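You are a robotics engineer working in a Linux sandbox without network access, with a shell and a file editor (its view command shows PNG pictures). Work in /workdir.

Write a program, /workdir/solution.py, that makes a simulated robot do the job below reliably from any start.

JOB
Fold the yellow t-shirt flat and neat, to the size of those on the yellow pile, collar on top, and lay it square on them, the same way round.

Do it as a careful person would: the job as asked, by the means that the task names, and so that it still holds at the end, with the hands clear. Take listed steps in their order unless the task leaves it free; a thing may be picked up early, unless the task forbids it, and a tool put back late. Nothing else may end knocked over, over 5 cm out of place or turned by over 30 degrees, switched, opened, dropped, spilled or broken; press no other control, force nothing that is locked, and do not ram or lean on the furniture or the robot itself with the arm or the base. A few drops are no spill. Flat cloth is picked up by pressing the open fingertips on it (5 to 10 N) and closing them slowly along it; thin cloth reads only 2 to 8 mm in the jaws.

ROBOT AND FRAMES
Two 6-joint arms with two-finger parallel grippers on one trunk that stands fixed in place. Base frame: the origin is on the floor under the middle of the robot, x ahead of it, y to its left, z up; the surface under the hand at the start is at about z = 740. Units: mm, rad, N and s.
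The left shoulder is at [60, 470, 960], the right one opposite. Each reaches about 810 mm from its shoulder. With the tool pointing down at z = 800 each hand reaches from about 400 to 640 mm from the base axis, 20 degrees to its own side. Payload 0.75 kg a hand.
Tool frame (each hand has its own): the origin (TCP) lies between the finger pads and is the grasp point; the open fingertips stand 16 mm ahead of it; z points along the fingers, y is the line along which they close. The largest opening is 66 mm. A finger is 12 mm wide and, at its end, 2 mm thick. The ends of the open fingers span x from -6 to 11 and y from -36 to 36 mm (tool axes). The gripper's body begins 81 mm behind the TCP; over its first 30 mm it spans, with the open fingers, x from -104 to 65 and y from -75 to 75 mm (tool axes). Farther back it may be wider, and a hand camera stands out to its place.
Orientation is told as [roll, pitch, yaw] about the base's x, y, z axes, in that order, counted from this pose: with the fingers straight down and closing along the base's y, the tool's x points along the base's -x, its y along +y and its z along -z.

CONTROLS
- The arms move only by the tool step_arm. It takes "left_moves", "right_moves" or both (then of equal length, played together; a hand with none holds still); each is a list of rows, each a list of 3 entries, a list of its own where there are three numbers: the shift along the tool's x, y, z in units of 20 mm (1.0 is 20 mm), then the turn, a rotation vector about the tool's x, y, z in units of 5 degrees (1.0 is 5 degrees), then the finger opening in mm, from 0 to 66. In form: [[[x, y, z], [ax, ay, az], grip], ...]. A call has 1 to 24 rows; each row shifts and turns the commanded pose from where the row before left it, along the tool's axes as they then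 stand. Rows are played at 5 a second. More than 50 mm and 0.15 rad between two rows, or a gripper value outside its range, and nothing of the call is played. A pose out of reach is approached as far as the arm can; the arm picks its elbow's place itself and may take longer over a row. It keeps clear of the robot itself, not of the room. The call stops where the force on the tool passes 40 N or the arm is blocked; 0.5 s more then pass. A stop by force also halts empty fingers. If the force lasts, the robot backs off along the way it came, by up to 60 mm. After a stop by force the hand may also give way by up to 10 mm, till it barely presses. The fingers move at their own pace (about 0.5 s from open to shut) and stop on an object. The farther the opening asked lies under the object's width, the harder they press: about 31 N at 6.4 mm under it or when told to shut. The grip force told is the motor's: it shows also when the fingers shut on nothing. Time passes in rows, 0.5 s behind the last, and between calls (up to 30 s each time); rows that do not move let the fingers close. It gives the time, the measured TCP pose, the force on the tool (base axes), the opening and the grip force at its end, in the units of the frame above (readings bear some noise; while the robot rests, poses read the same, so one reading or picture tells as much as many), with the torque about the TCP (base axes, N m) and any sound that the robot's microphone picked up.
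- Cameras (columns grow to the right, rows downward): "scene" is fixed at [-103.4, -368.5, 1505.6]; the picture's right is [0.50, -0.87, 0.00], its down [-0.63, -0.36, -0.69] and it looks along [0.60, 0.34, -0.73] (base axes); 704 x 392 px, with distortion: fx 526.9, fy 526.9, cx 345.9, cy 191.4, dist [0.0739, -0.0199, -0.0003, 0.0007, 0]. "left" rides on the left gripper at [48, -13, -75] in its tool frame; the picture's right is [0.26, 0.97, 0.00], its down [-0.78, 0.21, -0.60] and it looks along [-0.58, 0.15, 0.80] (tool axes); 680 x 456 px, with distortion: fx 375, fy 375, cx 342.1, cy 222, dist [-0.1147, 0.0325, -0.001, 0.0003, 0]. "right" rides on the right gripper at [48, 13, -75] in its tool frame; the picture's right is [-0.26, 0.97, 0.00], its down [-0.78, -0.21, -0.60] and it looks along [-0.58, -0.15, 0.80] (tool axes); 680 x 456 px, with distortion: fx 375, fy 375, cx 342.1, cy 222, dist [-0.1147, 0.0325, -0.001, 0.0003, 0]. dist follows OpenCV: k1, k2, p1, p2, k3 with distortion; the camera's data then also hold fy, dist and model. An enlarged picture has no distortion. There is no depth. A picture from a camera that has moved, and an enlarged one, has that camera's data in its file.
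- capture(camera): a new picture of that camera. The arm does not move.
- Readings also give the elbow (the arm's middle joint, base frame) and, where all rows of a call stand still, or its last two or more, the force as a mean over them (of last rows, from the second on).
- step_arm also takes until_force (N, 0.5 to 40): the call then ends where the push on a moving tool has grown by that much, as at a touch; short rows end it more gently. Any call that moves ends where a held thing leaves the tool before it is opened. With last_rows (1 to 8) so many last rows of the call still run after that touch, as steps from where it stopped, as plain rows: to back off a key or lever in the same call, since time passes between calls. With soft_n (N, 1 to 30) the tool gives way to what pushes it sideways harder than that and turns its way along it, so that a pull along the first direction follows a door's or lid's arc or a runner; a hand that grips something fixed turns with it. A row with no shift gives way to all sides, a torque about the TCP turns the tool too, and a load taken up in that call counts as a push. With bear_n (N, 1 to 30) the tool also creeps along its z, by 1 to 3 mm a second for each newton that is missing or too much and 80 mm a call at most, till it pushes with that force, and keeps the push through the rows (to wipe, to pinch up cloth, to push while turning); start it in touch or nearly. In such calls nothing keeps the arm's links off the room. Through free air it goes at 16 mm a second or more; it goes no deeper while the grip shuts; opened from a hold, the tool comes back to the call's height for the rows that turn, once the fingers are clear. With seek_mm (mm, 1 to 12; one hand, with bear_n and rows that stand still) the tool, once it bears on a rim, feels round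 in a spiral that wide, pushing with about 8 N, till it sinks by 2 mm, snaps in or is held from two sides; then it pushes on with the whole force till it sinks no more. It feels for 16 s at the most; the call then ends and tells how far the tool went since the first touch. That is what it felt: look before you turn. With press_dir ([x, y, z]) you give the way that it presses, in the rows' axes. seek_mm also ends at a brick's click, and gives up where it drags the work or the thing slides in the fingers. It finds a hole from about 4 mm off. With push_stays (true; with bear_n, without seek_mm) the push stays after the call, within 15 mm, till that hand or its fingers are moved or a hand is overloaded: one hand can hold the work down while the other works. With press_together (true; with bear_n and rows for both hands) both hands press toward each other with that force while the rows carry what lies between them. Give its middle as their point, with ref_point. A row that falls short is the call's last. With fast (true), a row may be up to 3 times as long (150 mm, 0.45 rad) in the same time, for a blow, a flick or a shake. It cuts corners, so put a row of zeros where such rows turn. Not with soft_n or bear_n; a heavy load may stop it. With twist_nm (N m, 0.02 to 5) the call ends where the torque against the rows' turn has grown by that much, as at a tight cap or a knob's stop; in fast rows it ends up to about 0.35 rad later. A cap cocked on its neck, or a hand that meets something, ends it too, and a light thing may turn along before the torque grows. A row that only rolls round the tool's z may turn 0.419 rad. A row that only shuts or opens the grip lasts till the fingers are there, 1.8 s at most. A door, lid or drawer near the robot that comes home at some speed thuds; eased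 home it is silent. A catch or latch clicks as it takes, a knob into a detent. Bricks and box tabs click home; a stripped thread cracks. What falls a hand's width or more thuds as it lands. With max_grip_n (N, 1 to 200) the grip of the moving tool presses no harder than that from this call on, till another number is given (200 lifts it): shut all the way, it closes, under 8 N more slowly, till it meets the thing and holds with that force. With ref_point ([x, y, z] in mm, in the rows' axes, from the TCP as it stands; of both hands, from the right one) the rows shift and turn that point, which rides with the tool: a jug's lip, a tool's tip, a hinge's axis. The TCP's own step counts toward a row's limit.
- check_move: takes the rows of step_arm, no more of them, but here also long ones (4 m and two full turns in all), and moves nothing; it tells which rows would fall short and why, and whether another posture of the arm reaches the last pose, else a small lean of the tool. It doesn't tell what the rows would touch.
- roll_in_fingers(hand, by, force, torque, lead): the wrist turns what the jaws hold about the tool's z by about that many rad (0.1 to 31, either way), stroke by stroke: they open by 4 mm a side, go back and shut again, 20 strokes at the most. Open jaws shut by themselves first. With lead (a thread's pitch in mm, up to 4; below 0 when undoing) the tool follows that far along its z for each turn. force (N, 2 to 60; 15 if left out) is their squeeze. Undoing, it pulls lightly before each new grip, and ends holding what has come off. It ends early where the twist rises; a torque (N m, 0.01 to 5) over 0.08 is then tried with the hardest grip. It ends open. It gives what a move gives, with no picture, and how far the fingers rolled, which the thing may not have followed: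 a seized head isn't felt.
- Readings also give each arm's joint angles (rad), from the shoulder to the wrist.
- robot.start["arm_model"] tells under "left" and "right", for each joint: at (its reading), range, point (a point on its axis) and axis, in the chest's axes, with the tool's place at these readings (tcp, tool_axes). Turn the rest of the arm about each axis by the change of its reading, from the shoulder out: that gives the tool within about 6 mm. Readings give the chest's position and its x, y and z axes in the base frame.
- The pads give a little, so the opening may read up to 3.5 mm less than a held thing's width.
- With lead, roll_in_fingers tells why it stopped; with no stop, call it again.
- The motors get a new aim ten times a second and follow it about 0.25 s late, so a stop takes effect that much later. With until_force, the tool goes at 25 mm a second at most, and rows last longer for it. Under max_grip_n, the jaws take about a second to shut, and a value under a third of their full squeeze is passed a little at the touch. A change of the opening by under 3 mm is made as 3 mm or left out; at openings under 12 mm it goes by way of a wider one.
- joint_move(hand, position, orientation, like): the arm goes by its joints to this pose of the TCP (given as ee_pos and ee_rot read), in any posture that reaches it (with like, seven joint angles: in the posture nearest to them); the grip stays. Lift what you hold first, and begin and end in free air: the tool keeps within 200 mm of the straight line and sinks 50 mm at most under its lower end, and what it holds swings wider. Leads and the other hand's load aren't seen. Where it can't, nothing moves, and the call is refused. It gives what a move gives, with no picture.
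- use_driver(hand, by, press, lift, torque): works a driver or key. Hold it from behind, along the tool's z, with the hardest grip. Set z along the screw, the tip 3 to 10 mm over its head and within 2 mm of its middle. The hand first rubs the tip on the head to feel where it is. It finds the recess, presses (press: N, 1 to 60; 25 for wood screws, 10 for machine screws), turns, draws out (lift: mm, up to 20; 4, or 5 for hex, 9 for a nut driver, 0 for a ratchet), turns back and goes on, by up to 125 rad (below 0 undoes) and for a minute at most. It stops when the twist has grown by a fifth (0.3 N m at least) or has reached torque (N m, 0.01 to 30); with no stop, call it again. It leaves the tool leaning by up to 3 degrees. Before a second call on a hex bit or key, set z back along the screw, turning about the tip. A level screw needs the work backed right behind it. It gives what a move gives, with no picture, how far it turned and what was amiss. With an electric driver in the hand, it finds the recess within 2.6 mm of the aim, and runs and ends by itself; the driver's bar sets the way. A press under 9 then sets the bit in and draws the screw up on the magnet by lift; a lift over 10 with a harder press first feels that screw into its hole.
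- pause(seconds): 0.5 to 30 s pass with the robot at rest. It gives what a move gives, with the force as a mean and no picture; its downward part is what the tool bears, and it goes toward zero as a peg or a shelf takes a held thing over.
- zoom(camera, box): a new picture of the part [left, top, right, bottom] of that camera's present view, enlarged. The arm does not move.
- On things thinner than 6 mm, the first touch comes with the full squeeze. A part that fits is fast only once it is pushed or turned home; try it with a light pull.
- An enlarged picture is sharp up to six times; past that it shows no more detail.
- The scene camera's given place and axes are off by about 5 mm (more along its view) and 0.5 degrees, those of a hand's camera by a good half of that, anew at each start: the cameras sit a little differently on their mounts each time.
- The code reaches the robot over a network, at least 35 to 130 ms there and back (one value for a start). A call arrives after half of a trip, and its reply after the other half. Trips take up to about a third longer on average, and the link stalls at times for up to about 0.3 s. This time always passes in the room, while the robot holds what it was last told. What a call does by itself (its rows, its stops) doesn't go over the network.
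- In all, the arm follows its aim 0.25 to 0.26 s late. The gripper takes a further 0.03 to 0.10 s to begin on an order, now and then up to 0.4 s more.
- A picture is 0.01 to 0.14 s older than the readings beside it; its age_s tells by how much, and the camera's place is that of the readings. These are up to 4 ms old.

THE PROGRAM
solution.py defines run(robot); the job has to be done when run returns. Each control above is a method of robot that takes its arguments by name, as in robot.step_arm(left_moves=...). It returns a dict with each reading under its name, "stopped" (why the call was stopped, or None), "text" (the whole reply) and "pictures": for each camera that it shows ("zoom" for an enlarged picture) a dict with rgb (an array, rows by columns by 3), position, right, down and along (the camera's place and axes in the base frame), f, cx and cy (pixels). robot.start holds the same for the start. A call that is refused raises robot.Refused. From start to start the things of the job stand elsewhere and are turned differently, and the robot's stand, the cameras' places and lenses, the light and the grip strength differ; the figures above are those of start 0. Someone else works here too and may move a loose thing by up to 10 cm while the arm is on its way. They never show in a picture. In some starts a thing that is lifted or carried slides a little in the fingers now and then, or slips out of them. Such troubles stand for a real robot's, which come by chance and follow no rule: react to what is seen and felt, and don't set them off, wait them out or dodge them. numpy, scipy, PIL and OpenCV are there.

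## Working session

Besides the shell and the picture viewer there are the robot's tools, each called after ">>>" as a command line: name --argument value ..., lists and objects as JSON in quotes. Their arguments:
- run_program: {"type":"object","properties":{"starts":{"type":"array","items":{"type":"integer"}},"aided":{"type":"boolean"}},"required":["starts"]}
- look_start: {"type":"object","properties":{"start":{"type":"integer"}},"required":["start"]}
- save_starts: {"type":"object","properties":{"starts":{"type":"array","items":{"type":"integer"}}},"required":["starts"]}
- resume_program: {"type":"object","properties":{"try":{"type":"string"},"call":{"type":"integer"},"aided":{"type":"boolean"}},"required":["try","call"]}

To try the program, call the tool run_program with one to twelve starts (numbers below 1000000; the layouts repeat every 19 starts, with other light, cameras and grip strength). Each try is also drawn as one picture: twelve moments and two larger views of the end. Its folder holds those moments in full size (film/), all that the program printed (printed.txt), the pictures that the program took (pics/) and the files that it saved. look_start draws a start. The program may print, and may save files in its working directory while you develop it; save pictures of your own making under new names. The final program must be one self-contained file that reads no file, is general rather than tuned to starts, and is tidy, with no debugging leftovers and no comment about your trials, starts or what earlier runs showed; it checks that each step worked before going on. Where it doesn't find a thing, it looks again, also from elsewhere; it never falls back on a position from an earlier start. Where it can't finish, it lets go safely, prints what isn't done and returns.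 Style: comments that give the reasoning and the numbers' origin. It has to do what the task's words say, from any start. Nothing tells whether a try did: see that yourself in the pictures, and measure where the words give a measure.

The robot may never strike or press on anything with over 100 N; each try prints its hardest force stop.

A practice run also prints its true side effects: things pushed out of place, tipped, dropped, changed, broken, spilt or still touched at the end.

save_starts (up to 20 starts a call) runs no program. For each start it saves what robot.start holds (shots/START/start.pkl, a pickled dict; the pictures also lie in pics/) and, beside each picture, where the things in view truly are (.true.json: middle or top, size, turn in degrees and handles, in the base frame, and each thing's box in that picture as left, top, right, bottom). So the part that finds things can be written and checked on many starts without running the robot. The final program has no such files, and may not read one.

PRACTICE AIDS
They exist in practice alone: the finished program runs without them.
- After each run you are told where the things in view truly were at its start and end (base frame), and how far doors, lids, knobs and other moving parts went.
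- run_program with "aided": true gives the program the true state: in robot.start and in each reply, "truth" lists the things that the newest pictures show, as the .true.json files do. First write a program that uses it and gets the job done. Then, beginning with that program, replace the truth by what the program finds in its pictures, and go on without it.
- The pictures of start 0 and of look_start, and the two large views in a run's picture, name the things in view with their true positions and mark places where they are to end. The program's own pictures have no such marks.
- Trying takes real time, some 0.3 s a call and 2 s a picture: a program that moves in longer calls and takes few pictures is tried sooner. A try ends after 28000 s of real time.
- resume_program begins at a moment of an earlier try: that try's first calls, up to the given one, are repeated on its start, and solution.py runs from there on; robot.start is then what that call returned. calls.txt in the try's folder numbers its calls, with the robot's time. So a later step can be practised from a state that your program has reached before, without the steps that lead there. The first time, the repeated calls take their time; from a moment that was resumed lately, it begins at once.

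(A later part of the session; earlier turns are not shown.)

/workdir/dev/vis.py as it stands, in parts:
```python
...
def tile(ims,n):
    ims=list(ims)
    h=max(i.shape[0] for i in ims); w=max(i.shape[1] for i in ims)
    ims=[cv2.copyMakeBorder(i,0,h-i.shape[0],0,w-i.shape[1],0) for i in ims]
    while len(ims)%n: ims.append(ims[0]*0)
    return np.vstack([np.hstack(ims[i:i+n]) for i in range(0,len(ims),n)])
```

```bash
cd /workdir; cat dev/tops.py dev/show.py; for s in 0 1 2 3 4 5 6 7 12 13 14 15; do echo "== $s"; ls runs/023_start$s | grep top | tr '\n' ' '; echo; grep -E "^(PILE|Room|  RECT|  first side|cal )" runs/023_start$s/log.txt | cut -c1-200; done
```

```text
import sys,glob,os; sys.path.insert(0,'/workdir/dev')
from vis import *
# usage: tops.py RUN [pattern] [cols] [width] [crop]
runs=sorted(glob.glob('/workdir/runs/%s*'%sys.argv[1]) if '_' not in sys.argv[1] else sum([glob.glob('/workdir/runs/'+a) for a in sys.argv[1].split(',')],[]),key=lambda r:(r.split('_')[0],len(r),r))
pat=sys.argv[2] if len(sys.argv)>2 else 'top*.jpg'
n=int(sys.argv[3]) if len(sys.argv)>3 else 0
W=int(sys.argv[4]) if len(sys.argv)>4 else 1800
crop=sys.argv[5] if len(sys.argv)>5 else 'w'
rows=[[f for p in pat.split(',') for f in sorted(glob.glob(r+'/'+p))] for r in runs]
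cols=n or max(map(len,rows)); ims=[]
for r,fs in zip(runs,rows):
    for f in fs:
        m=cv2.imread(f)
        if m.shape[1]==1020: m={'w':m[20:680,40:700],'p':m[130:660,490:],'a':m}[crop]
        s=(W//cols)/m.shape[1]; m=cv2.resize(m,None,fx=s,fy=s,interpolation=cv2.INTER_AREA)
        ims.append(cv2.putText(m,r.split('start')[-1]+':'+os.path.basename(f)[:-4].replace('top',''),(4,14),0,0.5,(0,0,255),1))
    if not n and ims: ims+=[ims[0]*0]*(cols-len(fs))
cv2.imwrite('/workdir/pics/a.jpg',tile(ims,cols),[1,90]); print(len(ims))
import sys,glob,os; sys.path.insert(0,'/workdir/dev')
from vis import *
# usage: show.py [RUN] : top views + reliefs on top, snaps below
r=sorted(glob.glob('/workdir/runs/%s*'%(sys.argv[1] if len(sys.argv)>1 else '')))[-1]
def lab(m,f): return cv2.putText(np.ascontiguousarray(m),os.path.basename(f)[:-4],(4,14),0,0.5,(0,0,255),1)
ims=[]
for f in sorted(glob.glob(r+'/top*.jpg'))[-3:]+sorted(glob.glob(r+'/rel*.jpg'))[-1:]:
    m=cv2.imread(f); pile='pile' in f or ('rel' in f and 'pile' in sorted(glob.glob(r+'/top*.jpg'))[-1])
    m=m[130:650,500:] if pile else m[100:660,80:640]
    ims.append(lab(cv2.resize(m,(400,400),interpolation=cv2.INTER_AREA),f))
out=[tile(ims+[np.zeros((400,400,3),np.uint8)]*(4-len(ims)),4)]
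sn=[lab(cv2.resize(cv2.imread(f),(400,250),interpolation=cv2.INTER_AREA),f) for f in sorted(glob.glob(r+'/snap*.jpg'))]
if sn: out.append(tile(sn+[sn[0]*0]*(-len(sn)%4),4))
cv2.imwrite('/workdir/pics/a.jpg',np.vstack(out),[1,92])
print(os.path.basename(r)); 
for l in open(r+'/log.txt'):
    if not l.startswith(('TRUTH','Room')) and not (l.count('w 65')+l.count('w 66')==2 and len(sys.argv)<3): print(l.rstrip()[:170])
== 0

cal [325.9 -82.6 762. ] 1.0 [array([ 0.3, -0.3, -0.1, -1.6,  0.2, -1.4]), array([ 1. , -0.2,  0.3, -3.4, -0.4, -2.4])]
== 1
top01_spread.jpg top02_spread.jpg top03_spread.jpg top04_spread.jpg top05_spread.jpg top06_spread.jpg top07_second.jpg top08_in_hal.jpg 
cal [423.6 -60.7 762. ] 0.99 [array([ 1.2,  0.2,  0. , -2.9,  0.9,  0. ]), array([-0.2,  0.8, -0.3,  0.8, -0.1,  1.3])]
PILE [ 508.2 -390.6] -26.6 [219.1 185.1] 32.4 truth ([511.0, -392.0, 771.0], -27.0)
Room [208.0, 242.0, -634.8]
  first side 4.098855190406141 [ 9.  12.1] [[ 324.6 -229.4]
  RECT the strip [374.  -14.7] 89.0 [434.3 180.3] bulges [ 1.7 10.1  1.9] fill 0.91
== 2
top01_spread.jpg top02_spread.jpg top03_spread.jpg top04_spread.jpg top05_second.jpg top06_in_hal.jpg 
cal [ 453.8 -125.1  762. ] 0.99 [array([-0.8,  0. , -0.6,  1.7, -0.8, -2.1]), array([-0.6, -0.3,  0.1,  1.2, -0.2,  3.1])]
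PILE [ 388.2 -381.4] 7.9 [218.6 182.9] 35.9 truth ([388.0, -379.0, 771.0], 6.0)
Room [210.0, 240.0, -638.0]
  first side 2.149956991147576 [4.9 5.3] [[ 324.5 -242.2]
  RECT the strip [362. -23.] 90.0 [438. 160.] bulges [2. 2. 2.] fill 0.95
== 3
top01_spread.jpg top02_spread.jpg top03_spread.jpg top04_spread.jpg top05_second.jpg top06_in_hal.jpg 
cal [ 376.9 -156.3  762. ] 1.0 [array([-0.9, -0.2,  0.1,  3. ,  1.3,  0.9]), array([-0.1, -0.2, -0.3,  1. ,  1.4, -2.1])]
PILE [ 453.3 -451.7] -32.0 [218.6 184.7] 38.4 truth ([459.0, -454.0, 771.0], -33.0)
Room [170.0, 194.0, -688.0]
  first side 3.942854315324496 [4.1 4.3] [[ 325.7 -239.6]
  RECT the strip [362. -21.] 90.0 [446. 168.] bulges [2. 2. 0.] fill 0.94
== 4

cal [344.4 -80.4 762. ] 0.99 [array([-1.5,  0.7, -0.3,  2. , -1.1, -0.8]), array([-2.2,  0.3,  0.1,  4.3,  2.2, -1. ])]
== 5
top01_spread.jpg top02_spread.jpg top03_spread.jpg top04_spread.jpg top05_second.jpg top06_in_hal.jpg top07_turn_o.jpg top08_tow_on.jpg 
cal [446.1 -95.8 762. ] 0.98 [array([ 0.2,  0.3,  0. , -0.9, -1.2, -0.9]), array([-0.9,  0.3,  0. ,  1.9, -0.7,  1.7])]
PILE [ 520.9 -368.6] -12.5 [218.  183.1] 32.3 truth ([522.0, -367.0, 771.0], -13.0)
Room [210.0, 240.0, -636.0]
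  first side 11.510817183892811 [ 9.8 11.4] [[ 330.8 -233.6]
  RECT the strip [371. -13.] 90.0 [438. 174.] bulges [6. 6. 4.] fill 0.92
PILE [ 520.6 -368.5] -12.3 [218.3 182.2] 32.8 truth ([522.0, -367.0, 771.0], -13.0)
  RECT the packet [366. 105.] 90.0 [198. 188.] bulges [6. 2. 0.] fill 0.88
  RECT the packet [351.  -61.5] -7.0 [221.5 254.3] bulges [12.4 10.2  3.2] fill 0.83
== 6
top01_spread.jpg top02_spread.jpg top03_spread.jpg top04_spread.jpg top05_spread.jpg top06_spread.jpg top07_spread.jpg top08_spread.jpg top09_spread.jpg top10_spread.jpg top11_spread.jpg top12_spread.jpg top13_spread.jpg top14_spread.jpg 
cal [ 343.2 -142.9  762. ] 1.0 [array([-0.1,  0.1, -0.2, -1. , -2.3, -4.1]), array([-1.3,  0.5, -0.2,  2.4, -0.7,  0.9])]
PILE [ 485.7 -443.3] -27.6 [219.3 186.4] 34.6 truth ([487.0, -441.0, 771.0], -28.0)
Room [180.0, 188.0, -680.0]
== 7
top01_spread.jpg top02_spread.jpg top03_spread.jpg top04_spread.jpg top05_spread.jpg top06_spread.jpg top07_spread.jpg top08_spread.jpg top09_spread.jpg top10_spread.jpg top11_spread.jpg top12_spread.jpg top13_spread.jpg top14_spread.jpg 
cal [382.2 -69.  762. ] 1.0 [array([-0.5,  0.2, -0.4,  0.2, -1.4, -3. ]), array([-0.8,  0.1,  0. ,  1.1,  0.1, -4.4])]
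PILE [ 458.1 -499.2] -20.0 [218.  183.7] 35.2 truth ([462.0, -498.0, 771.0], -19.0)
Room [176.0, 188.0, -686.0]
== 12
top01_spread.jpg top02_spread.jpg top03_spread.jpg top04_spread.jpg top05_spread.jpg top06_spread.jpg top07_spread.jpg top08_spread.jpg top09_spread.jpg top10_spread.jpg top11_spread.jpg top12_spread.jpg top13_spread.jpg top14_spread.jpg 
cal [ 381.9 -102.8  762. ] 0.99 [array([0.1, 0.6, 0.2, 0.1, 0.1, 1.2]), array([-1.1,  0.3,  0.3,  4.3, -0.8, -6.2])]
PILE [ 344.9 -443.5] 32.9 [225.1 187.8] 33.4 truth ([346.0, -441.0, 771.0], 31.0)
Room [176.0, 244.0, -632.0]
== 13
top01_spread.jpg top02_spread.jpg top03_spread.jpg top04_spread.jpg top05_spread.jpg top06_spread.jpg top07_second.jpg top08_in_hal.jpg 
cal [ 437.3 -139.   762. ] 0.99 [array([-1. ,  0.3, -0.6,  2.3, -2.4,  0.6]), array([ 0.2, -0. , -0.3, -1.3, -1.4,  3.1])]
PILE [ 533.8 -415. ] -10.7 [216.9 182.5] 38.0 truth ([529.0, -413.0, 771.0], -11.0)
Room [214.0, 238.0, -642.8]
  first side 4.398817087012276 [11.9 26.3] [[ 312.9 -245.7]
  RECT the strip [366.8 -35.1] 90.0 [449.6 176.2] bulges [ 1.5 12.7  7.8] fill 0.89
== 14
top01_spread.jpg top02_spread.jpg top03_spread.jpg top04_spread.jpg top05_second.jpg top06_in_hal.jpg top07_turn_o.jpg top08_tow_on.jpg 
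cal [420.5 -26.3 762. ] 0.99 [array([ 0.5,  0.4, -0.1, -0.4, -0.4, -2.2]), array([-0. ,  0.2, -0.3,  1.2, -1.8,  2.6])]
PILE [ 416.4 -460.5] 7.4 [221.6 186.2] 35.3 truth ([413.0, -460.0, 771.0], 6.0)
Room [212.0, 242.0, -634.8]
  first side 4.149998325953902 [6.3 6.7] [[ 328.2 -237. ]
  RECT the strip [372. -16.] 90.0 [436. 176.] bulges [ 0. 10.  2.] fill 0.93
PILE [ 417.5 -459.3] 7.3 [218.9 182.6] 35.4 truth ([413.0, -460.0, 771.0], 6.0)
  RECT the packet [369. 104.] 90.0 [200. 186.] bulges [2. 6. 0.] fill 0.9
  RECT the packet [ 518.6 -144.6] 42.0 [229.1 272.8] bulges [ 6.1 22.3  4.5] fill 0.79
== 15
top01_spread.jpg top02_spread.jpg top03_spread.jpg top04_spread.jpg top05_second.jpg top06_second.jpg top07_second.jpg top08_in_hal.jpg 
cal [ 463.  -104.1  762. ] 0.98 [array([-1.1, -0. , -0.2,  1. , -1.2,  1. ]), array([-0.1, -0.1, -0.1, -1.7,  2.1, -1.9])]
PILE [ 475.9 -458.2] -8.8 [216.3 182.8] 34.5 truth ([484.0, -454.0, 771.0], -9.0)
Room [256.0, 186.0, -688.0]
  first side 3.9497274945435947 [4.2 4.1] [[ 324.8 -234.9]
  first side 3.9497274945435947 [6.6 5. ] [[ 327.8 -234.8]
  first side 4.149651963967301 [5.9 4.7] [[ 327.  -234.9]
  RECT the strip [434.6 -27.2] 91.0 [443.1 325.1] bulges [ 5.6 87.1  5. ] fill 0.74
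```

```bash
cd /workdir && python3 dev/tops.py 023_start1,023_start2,023_start3,023_start5,023_start13,023_start14,023_start15 'top0[1-8]*.jpg' 0 2000
```

```text
56
```

View /workdir/pics/a.jpg

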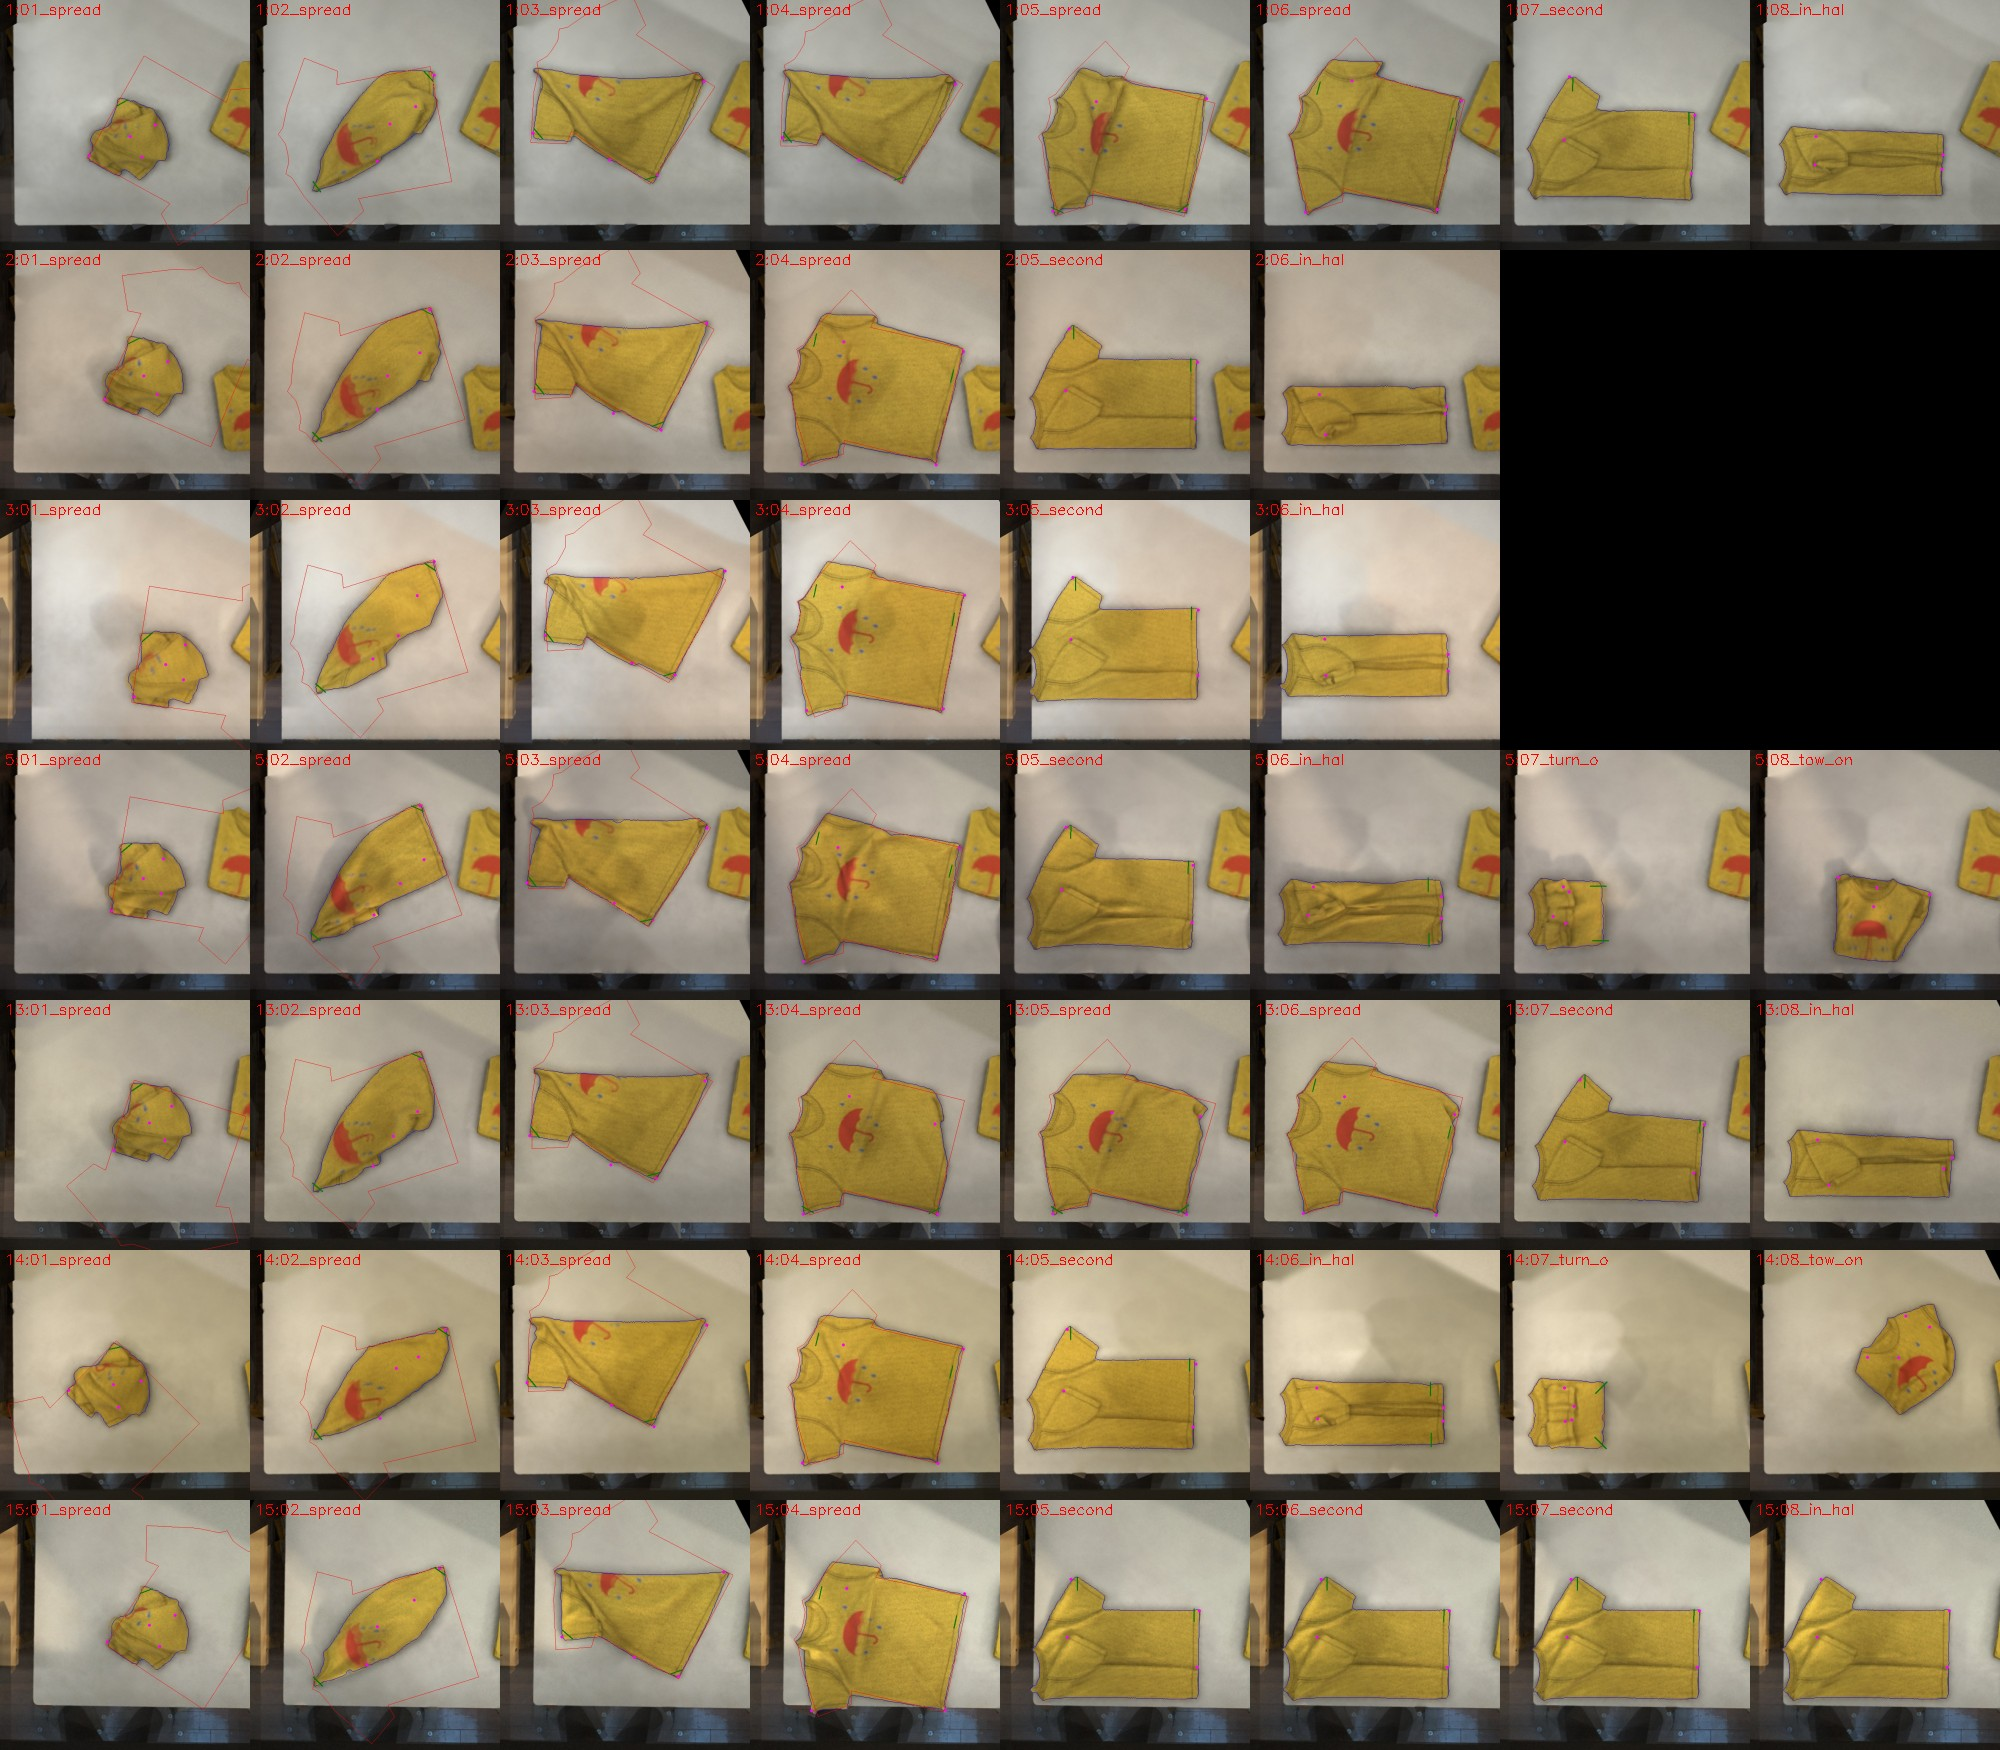

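```bash
cd /workdir && python3 dev/tops.py 023_start6,023_start7,023_start12 'top0[1-6]*.jpg' 0 1800; for s in 6 7 12; do echo == $s; grep -v "^  #\|TRUTH" runs/023_start$s/log.txt | sed -n '/LOOK 4/,/LOOK 6/p' | cut -c1-220; done; echo; sed -n '/LOOK 5/,/LOOK 6/p' runs/023_start15/log.txt | grep -v TRUTH| cut -c1-250
```

```text
18
== 6
LOOK 4 spread area 0.94 print 0.93 H [-0.6  0.6  2.3  7.  16.6] call 109
  fit agreement 0.83 [0.3 1. ]
  plan cost 1.60 cpu 2.1 [('l', 'off', 0.0, 'z0', array([-0., -0.]), 'z1', array([-0. ,  0.2])), ('r', 'off', 0.0, 'z0', array([-0.1, -0.1]), 'z1', array([0., 0.]))] to [[250, 120, 10], [250, -225, 10]]
MOVE [('l', array([246.6, 114. ]), 53.0), ('r', array([ 244. , -221.7]), 126.0)]
LOOK 5 spread area 0.96 print 0.96 H [-0.7  0.5  1.4  6.2 14.9] call 126
  fit agreement 0.87 [0.3 1. ]
  plan cost 1.62 cpu 2.0 [('l', 'off', 0.0, 'z0', array([-0.1,  0.1]), 'z1', array([-0.1,  0.2])), ('r', 'off', 0.0, 'z0', array([-0.1, -0.1]), 'z1', array([0., 0.]))] to [[250, 120, 10], [250, -225, 10]]
MOVE [('l', array([240.7, 112.9]), 59.0), ('r', array([ 249.8, -219.5]), 127.0)]
LOOK 6 spread area 0.95 print 1.02 H [-1.   0.2  1.2  5.6 13.8] call 143
== 7
LOOK 4 spread area 0.95 print 1.00 H [ 3.1  4.1  6.   8.7 14.5] call 106
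  fit agreement 0.84 [0.2 1. ]
  plan cost 1.61 cpu 2.2 [('l', 'off', 0.0, 'z0', array([-0.,  0.]), 'z1', array([-0.1,  0.2])), ('r', 'off', 0.0, 'z0', array([-0.1, -0.1]), 'z1', array([0., 0.]))] to [[250, 120, 10], [250, -225, 10]]
MOVE [('l', array([244.6, 110.6]), 58.0), ('r', array([ 250.6, -224.6]), 122.0)]
LOOK 5 spread area 0.96 print 1.00 H [ 2.7  3.6  5.3  8.3 14.1] call 123
  fit agreement 0.87 [0.2 1. ]
  plan cost 1.62 cpu 2.0 [('l', 'off', 0.0, 'z0', array([-0.1,  0.1]), 'z1', array([-0.1,  0.2])), ('r', 'off', 0.0, 'z0', array([-0.1, -0.1]), 'z1', array([0., 0.]))] to [[250, 120, 10], [250, -225, 10]]
MOVE [('l', array([242.7, 106.9]), 59.0), ('r', array([ 250.5, -224.5]), 122.0)]
LOOK 6 spread area 0.98 print 0.98 H [ 3.4  4.   5.5  8.8 14.2] call 140
== 12
LOOK 4 spread area 0.96 print 1.01 H [-3.9 -3.  -2.3  1.7  9.3] call 114
  fit agreement 0.85 [0.3 1. ]
  plan cost 1.52 cpu 1.5 [('l', 'off', -0.0, 'z0', array([ 0., -0.]), 'z1', array([0., 0.])), ('r', 'off', 0.0, 'z0', array([-0.1, -0.1]), 'z1', array([-0., -0.]))] to [[250, 135, 10], [250, -210, 10]]
MOVE [('l', array([244. , 127.8]), 54.0), ('r', array([ 248.5, -207. ]), 125.0)]
LOOK 5 spread area 0.96 print 1.02 H [-3.5 -2.7 -1.7  1.5  8.9] call 133
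  fit agreement 0.86 [0.2 1. ]
  plan cost 1.52 cpu 1.7 [('l', 'off', -0.0, 'z0', array([-0.1,  0.1]), 'z1', array([0., 0.])), ('r', 'off', 0.0, 'z0', array([-0.1, -0.1]), 'z1', array([-0., -0.]))] to [[250, 135, 10], [250, -210, 10]]
MOVE [('l', array([239.8, 125.5]), 52.0), ('r', array([ 250.8, -205.5]), 122.0)]
LOOK 6 spread area 0.90 print 0.95 H [-3.5 -2.4 -0.3  4.7 13.1] call 152

LOOK 5 second area 0.77 print 0.00 H [ 1.2  5.2  8.2 10.8 15.5] call 119
  first side 3.9497274945435947 [4.2 4.1] [[ 324.8 -234.9]
 [  -1.5 -151.2]]
  plan cost 1.94 cpu 0.5 [('l', 'off', 30.0, 'z0', array([ 0.2, -0.3]), 'z1', array([0.4, 0. ])), ('r', 'off', 0.0, 'z0', array([0., 0.]), 'z1', array([ 0.2, -0. ]))] to [[345, 82, 14], [390, -236, 14]]
MOVE [('l', array([577.8,  75.3]), -1.0), ('r', array([ 495.2, -233.2]), -1.0)]
  #120 rows 8 t 155.5 real 559 | l at [578  76 821] err [0 1 1] F [-12   7  -1] w 34.0 | r at [ 499 -234  824] err [ 4 -1  4] F [0 0 2] w 33.7
  #121 rows 2 t 156.6 real 560 | l at [579  75 771] err [1 0 6] F [1 0 4] w 34.0 | r at [ 499 -234  770] err [4 0 5] F [1 1 2] w 33.7
  #123 rows 7 t 158.7 real 562 | l at [568  86 858] err [ -4   0 -20] F [ 0  1 -4] w 30.0 | r at [ 493 -237  865] err [ -2  -4 -15] F [ 1  0 -5] w 29.7
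INTERRUPTED fold_second_side something was moved since the last look
  #124 rows 7 t 160.7 real 564 | l at [ 480  122 1118] err [  2  -2 -12] F [ 3 -2  0] w 65.9 | r at [ 495 -166 1131] err [  2   3 -12] F [-2 -2 -5] w 65.7
  #127 rows 4 t 162.3 real 567 | l at [ 414  159 1152] err [ 4 -3 -4] F [ 8 -9  5] w 65.9 | r at [ 413 -219 1151] err [ 4  3 -6] F [7 8 7] w 65.7
LOOK 6 second area 0.77 print 0.00 H [ 3.1  5.1  8.  10.5 15. ] call 130
```

View /workdir/pics/a.jpg

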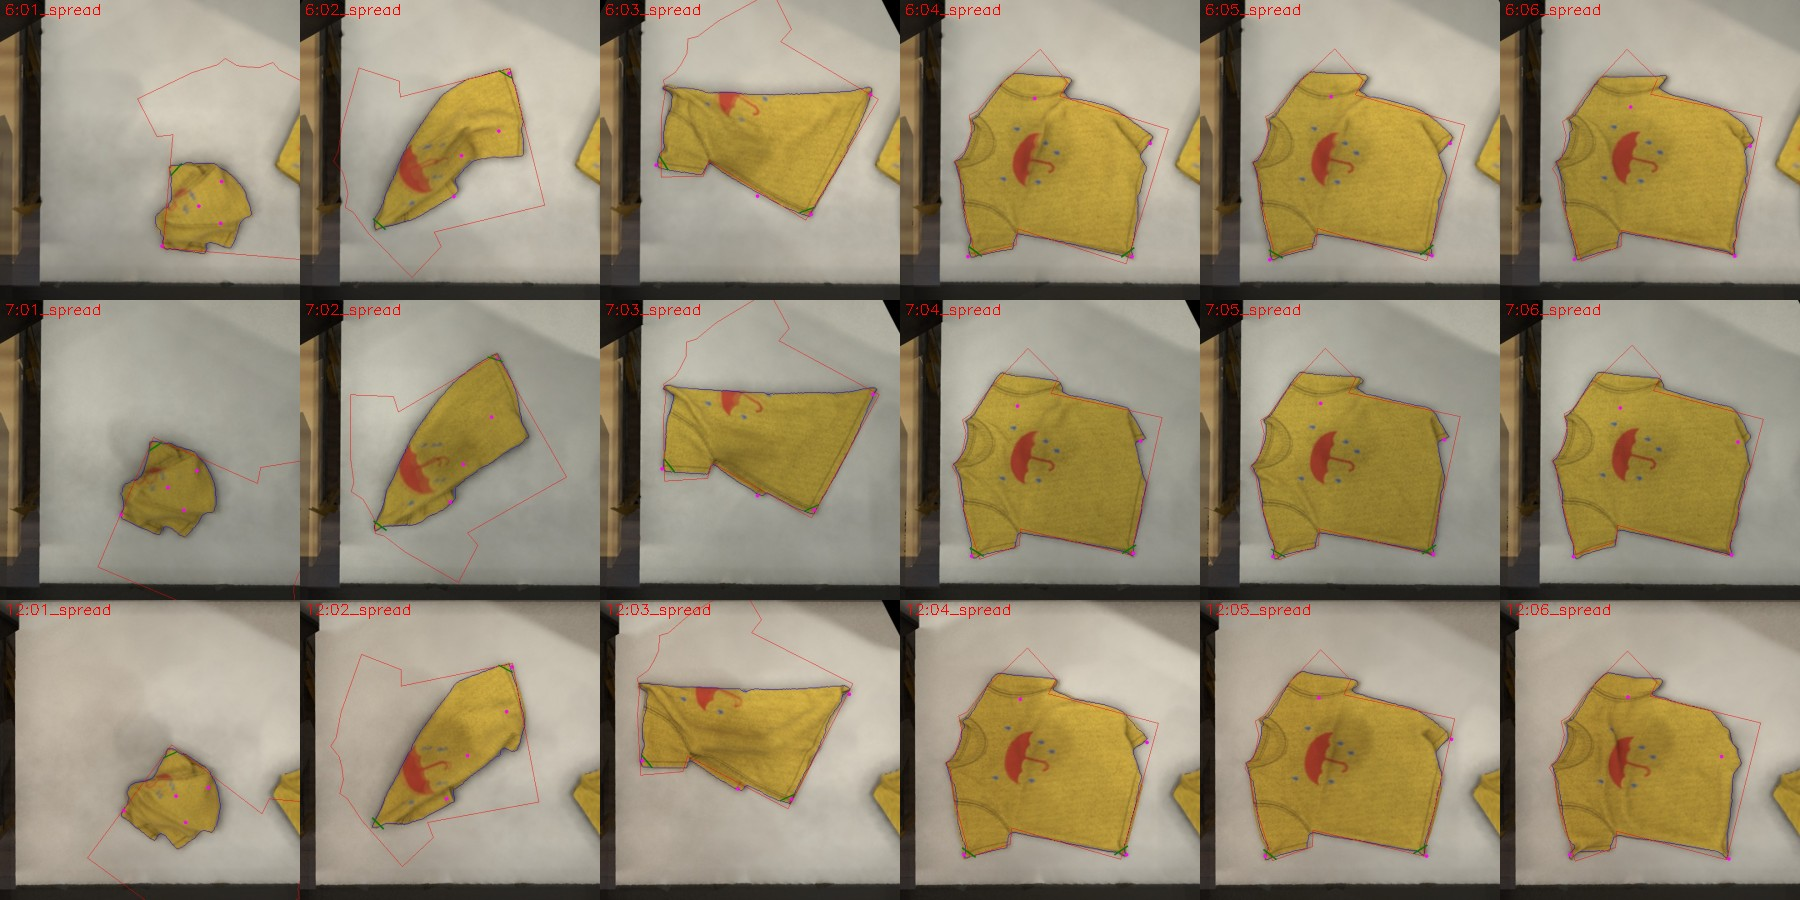

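```bash
cd /workdir && ls runs/023_start5 | tr '\n' ' '; python3 - <<'E'
import sys,glob; sys.path.insert(0,'dev')
from vis import *
rows=[]
for s in (5,14):
    r=f'runs/023_start{s}'
    a=[cv2.resize(cv2.imread(f)[y:y+330,x:x+330],(600,600),interpolation=cv2.INTER_CUBIC) for f,(y,x) in zip(sorted(glob.glob(r+'/top0[678]*')),[(290,100),(290,60),(300,220) if s==5 else (140,300)])]
    rows.append(np.hstack(a))
    sn=[cv2.resize(cv2.imread(f)[20:320,180:540],(360,300)) for f in sorted(glob.glob(r+'/snap*'))][:5]
    rows.append(np.hstack(sn+[sn[0]*0]*(5-len(sn))))
cv2.imwrite('pics/a.jpg',np.vstack(rows),[1,92])
E
```

```text
calls.txt film film.png log.txt offsets.pkl pics pileviews.pkl printed.txt rel01.jpg rel02.jpg rel03.jpg rel04.jpg rel05.jpg rel06.jpg rel07.jpg rel08.jpg snap01.jpg snap02.jpg snap03.jpg snap04.jpg snap05.jpg snap06.jpg solution.py state.pkl top01_spread.jpg top02_spread.jpg top03_spread.jpg top04_spread.jpg top05_second.jpg top06_in_hal.jpg top07_turn_o.jpg top08_tow_on.jpg views01.pkl views02.pkl views03.pkl views04.pkl views05.pkl views06.pkl views07.pkl views08.pkl 
```

View /workdir/pics/a.jpg

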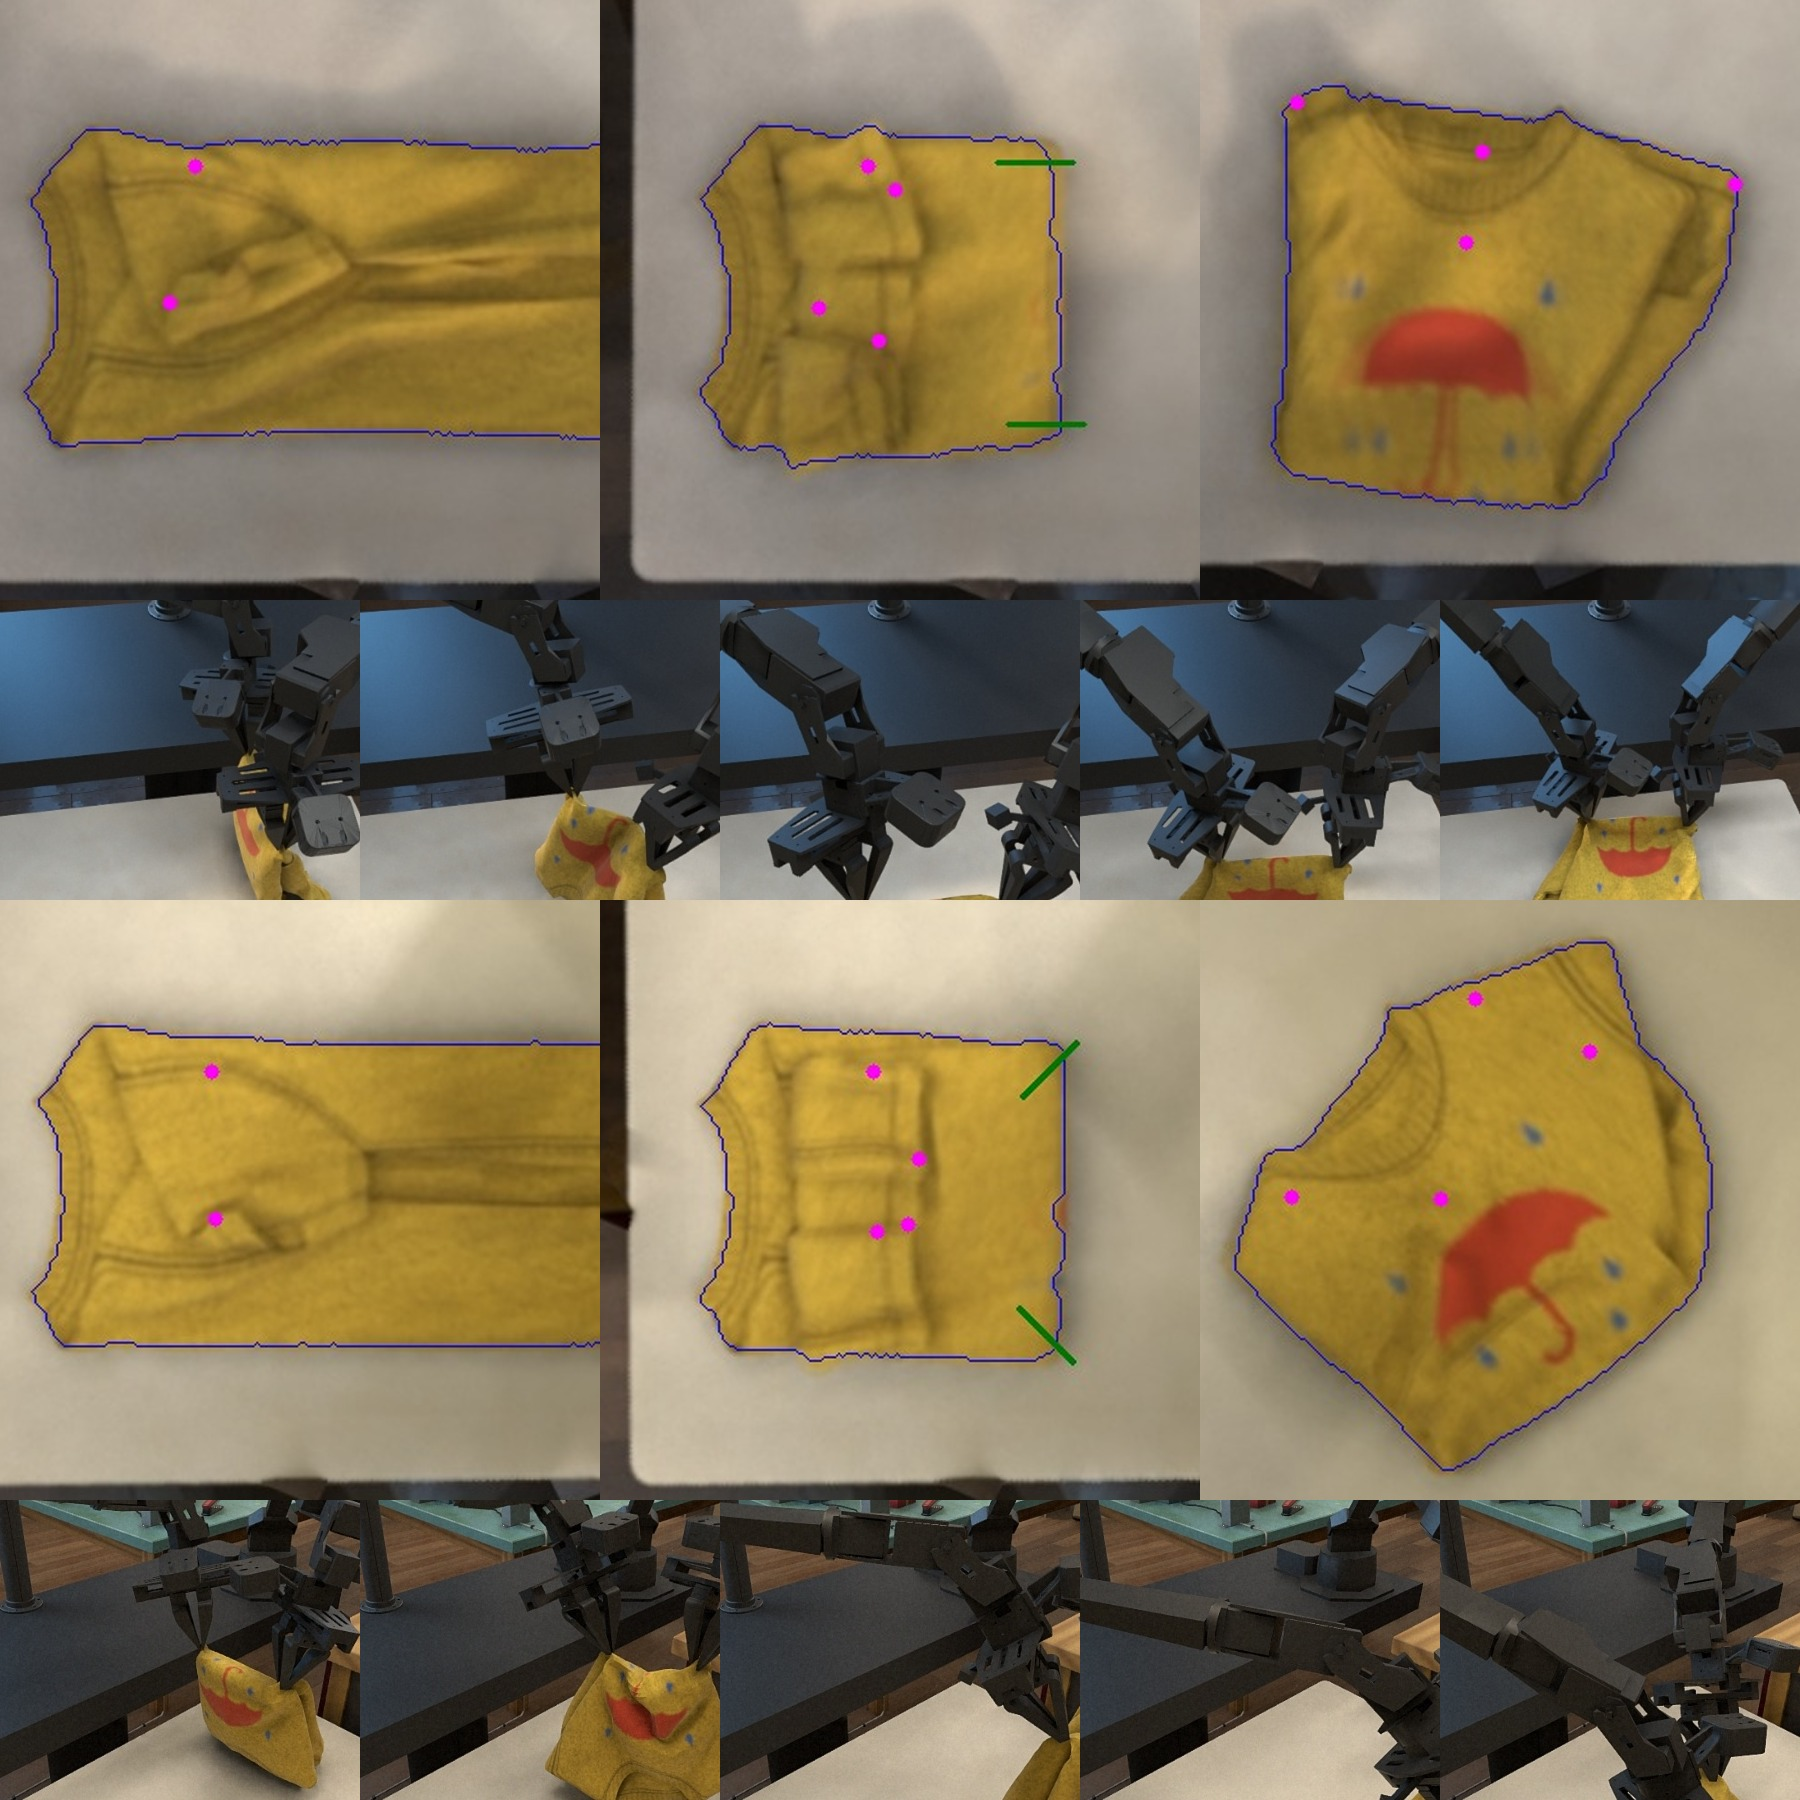

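```bash
cd /workdir && ls -d runs/01[3-9]* runs/02[0-2]* | tr '\n' ' '; ls dev | tr '\n' ' '; python3 - <<'E'
import sys,glob,os; sys.path.insert(0,'dev')
from vis import *
ims=[]
for r in sorted(glob.glob('runs/01[3-9]*')+glob.glob('runs/02[0-2]*')):
    for f in sorted(glob.glob(r+'/top*.jpg'))[-4:]:
        m=cv2.imread(f)
        m=cv2.resize(m[80:680,60:960] if m.shape[1]==1020 else m,(360,240),interpolation=cv2.INTER_AREA)
        ims.append(cv2.putText(m,r[5:8]+':'+os.path.basename(f)[3:-4],(4,14),0,0.5,(0,0,255),1))
cv2.imwrite('pics/a.jpg',tile(ims+[ims[0]*0]*(-len(ims)%5),5),[1,90]);print(len(ims))
E
```

```text
runs/013_start5 runs/014_start5 runs/015_start5 runs/016_start5 runs/017_start5 runs/018_start5 runs/019_start5 runs/020_start5 runs/021_start5 runs/022_start5 cache.py cal1.py common.py dbg.py e1.py e2.py e3.py evfit.py f1.py f2.py fake.py g1.py g2.py g3.py g4.py g5.py h1.py lib0.py m0.pkl m3.pkl m6.pkl masks.pkl off.py runway.py sheet.py show.py st.py state.py tops.py vis.py which.py 12
```

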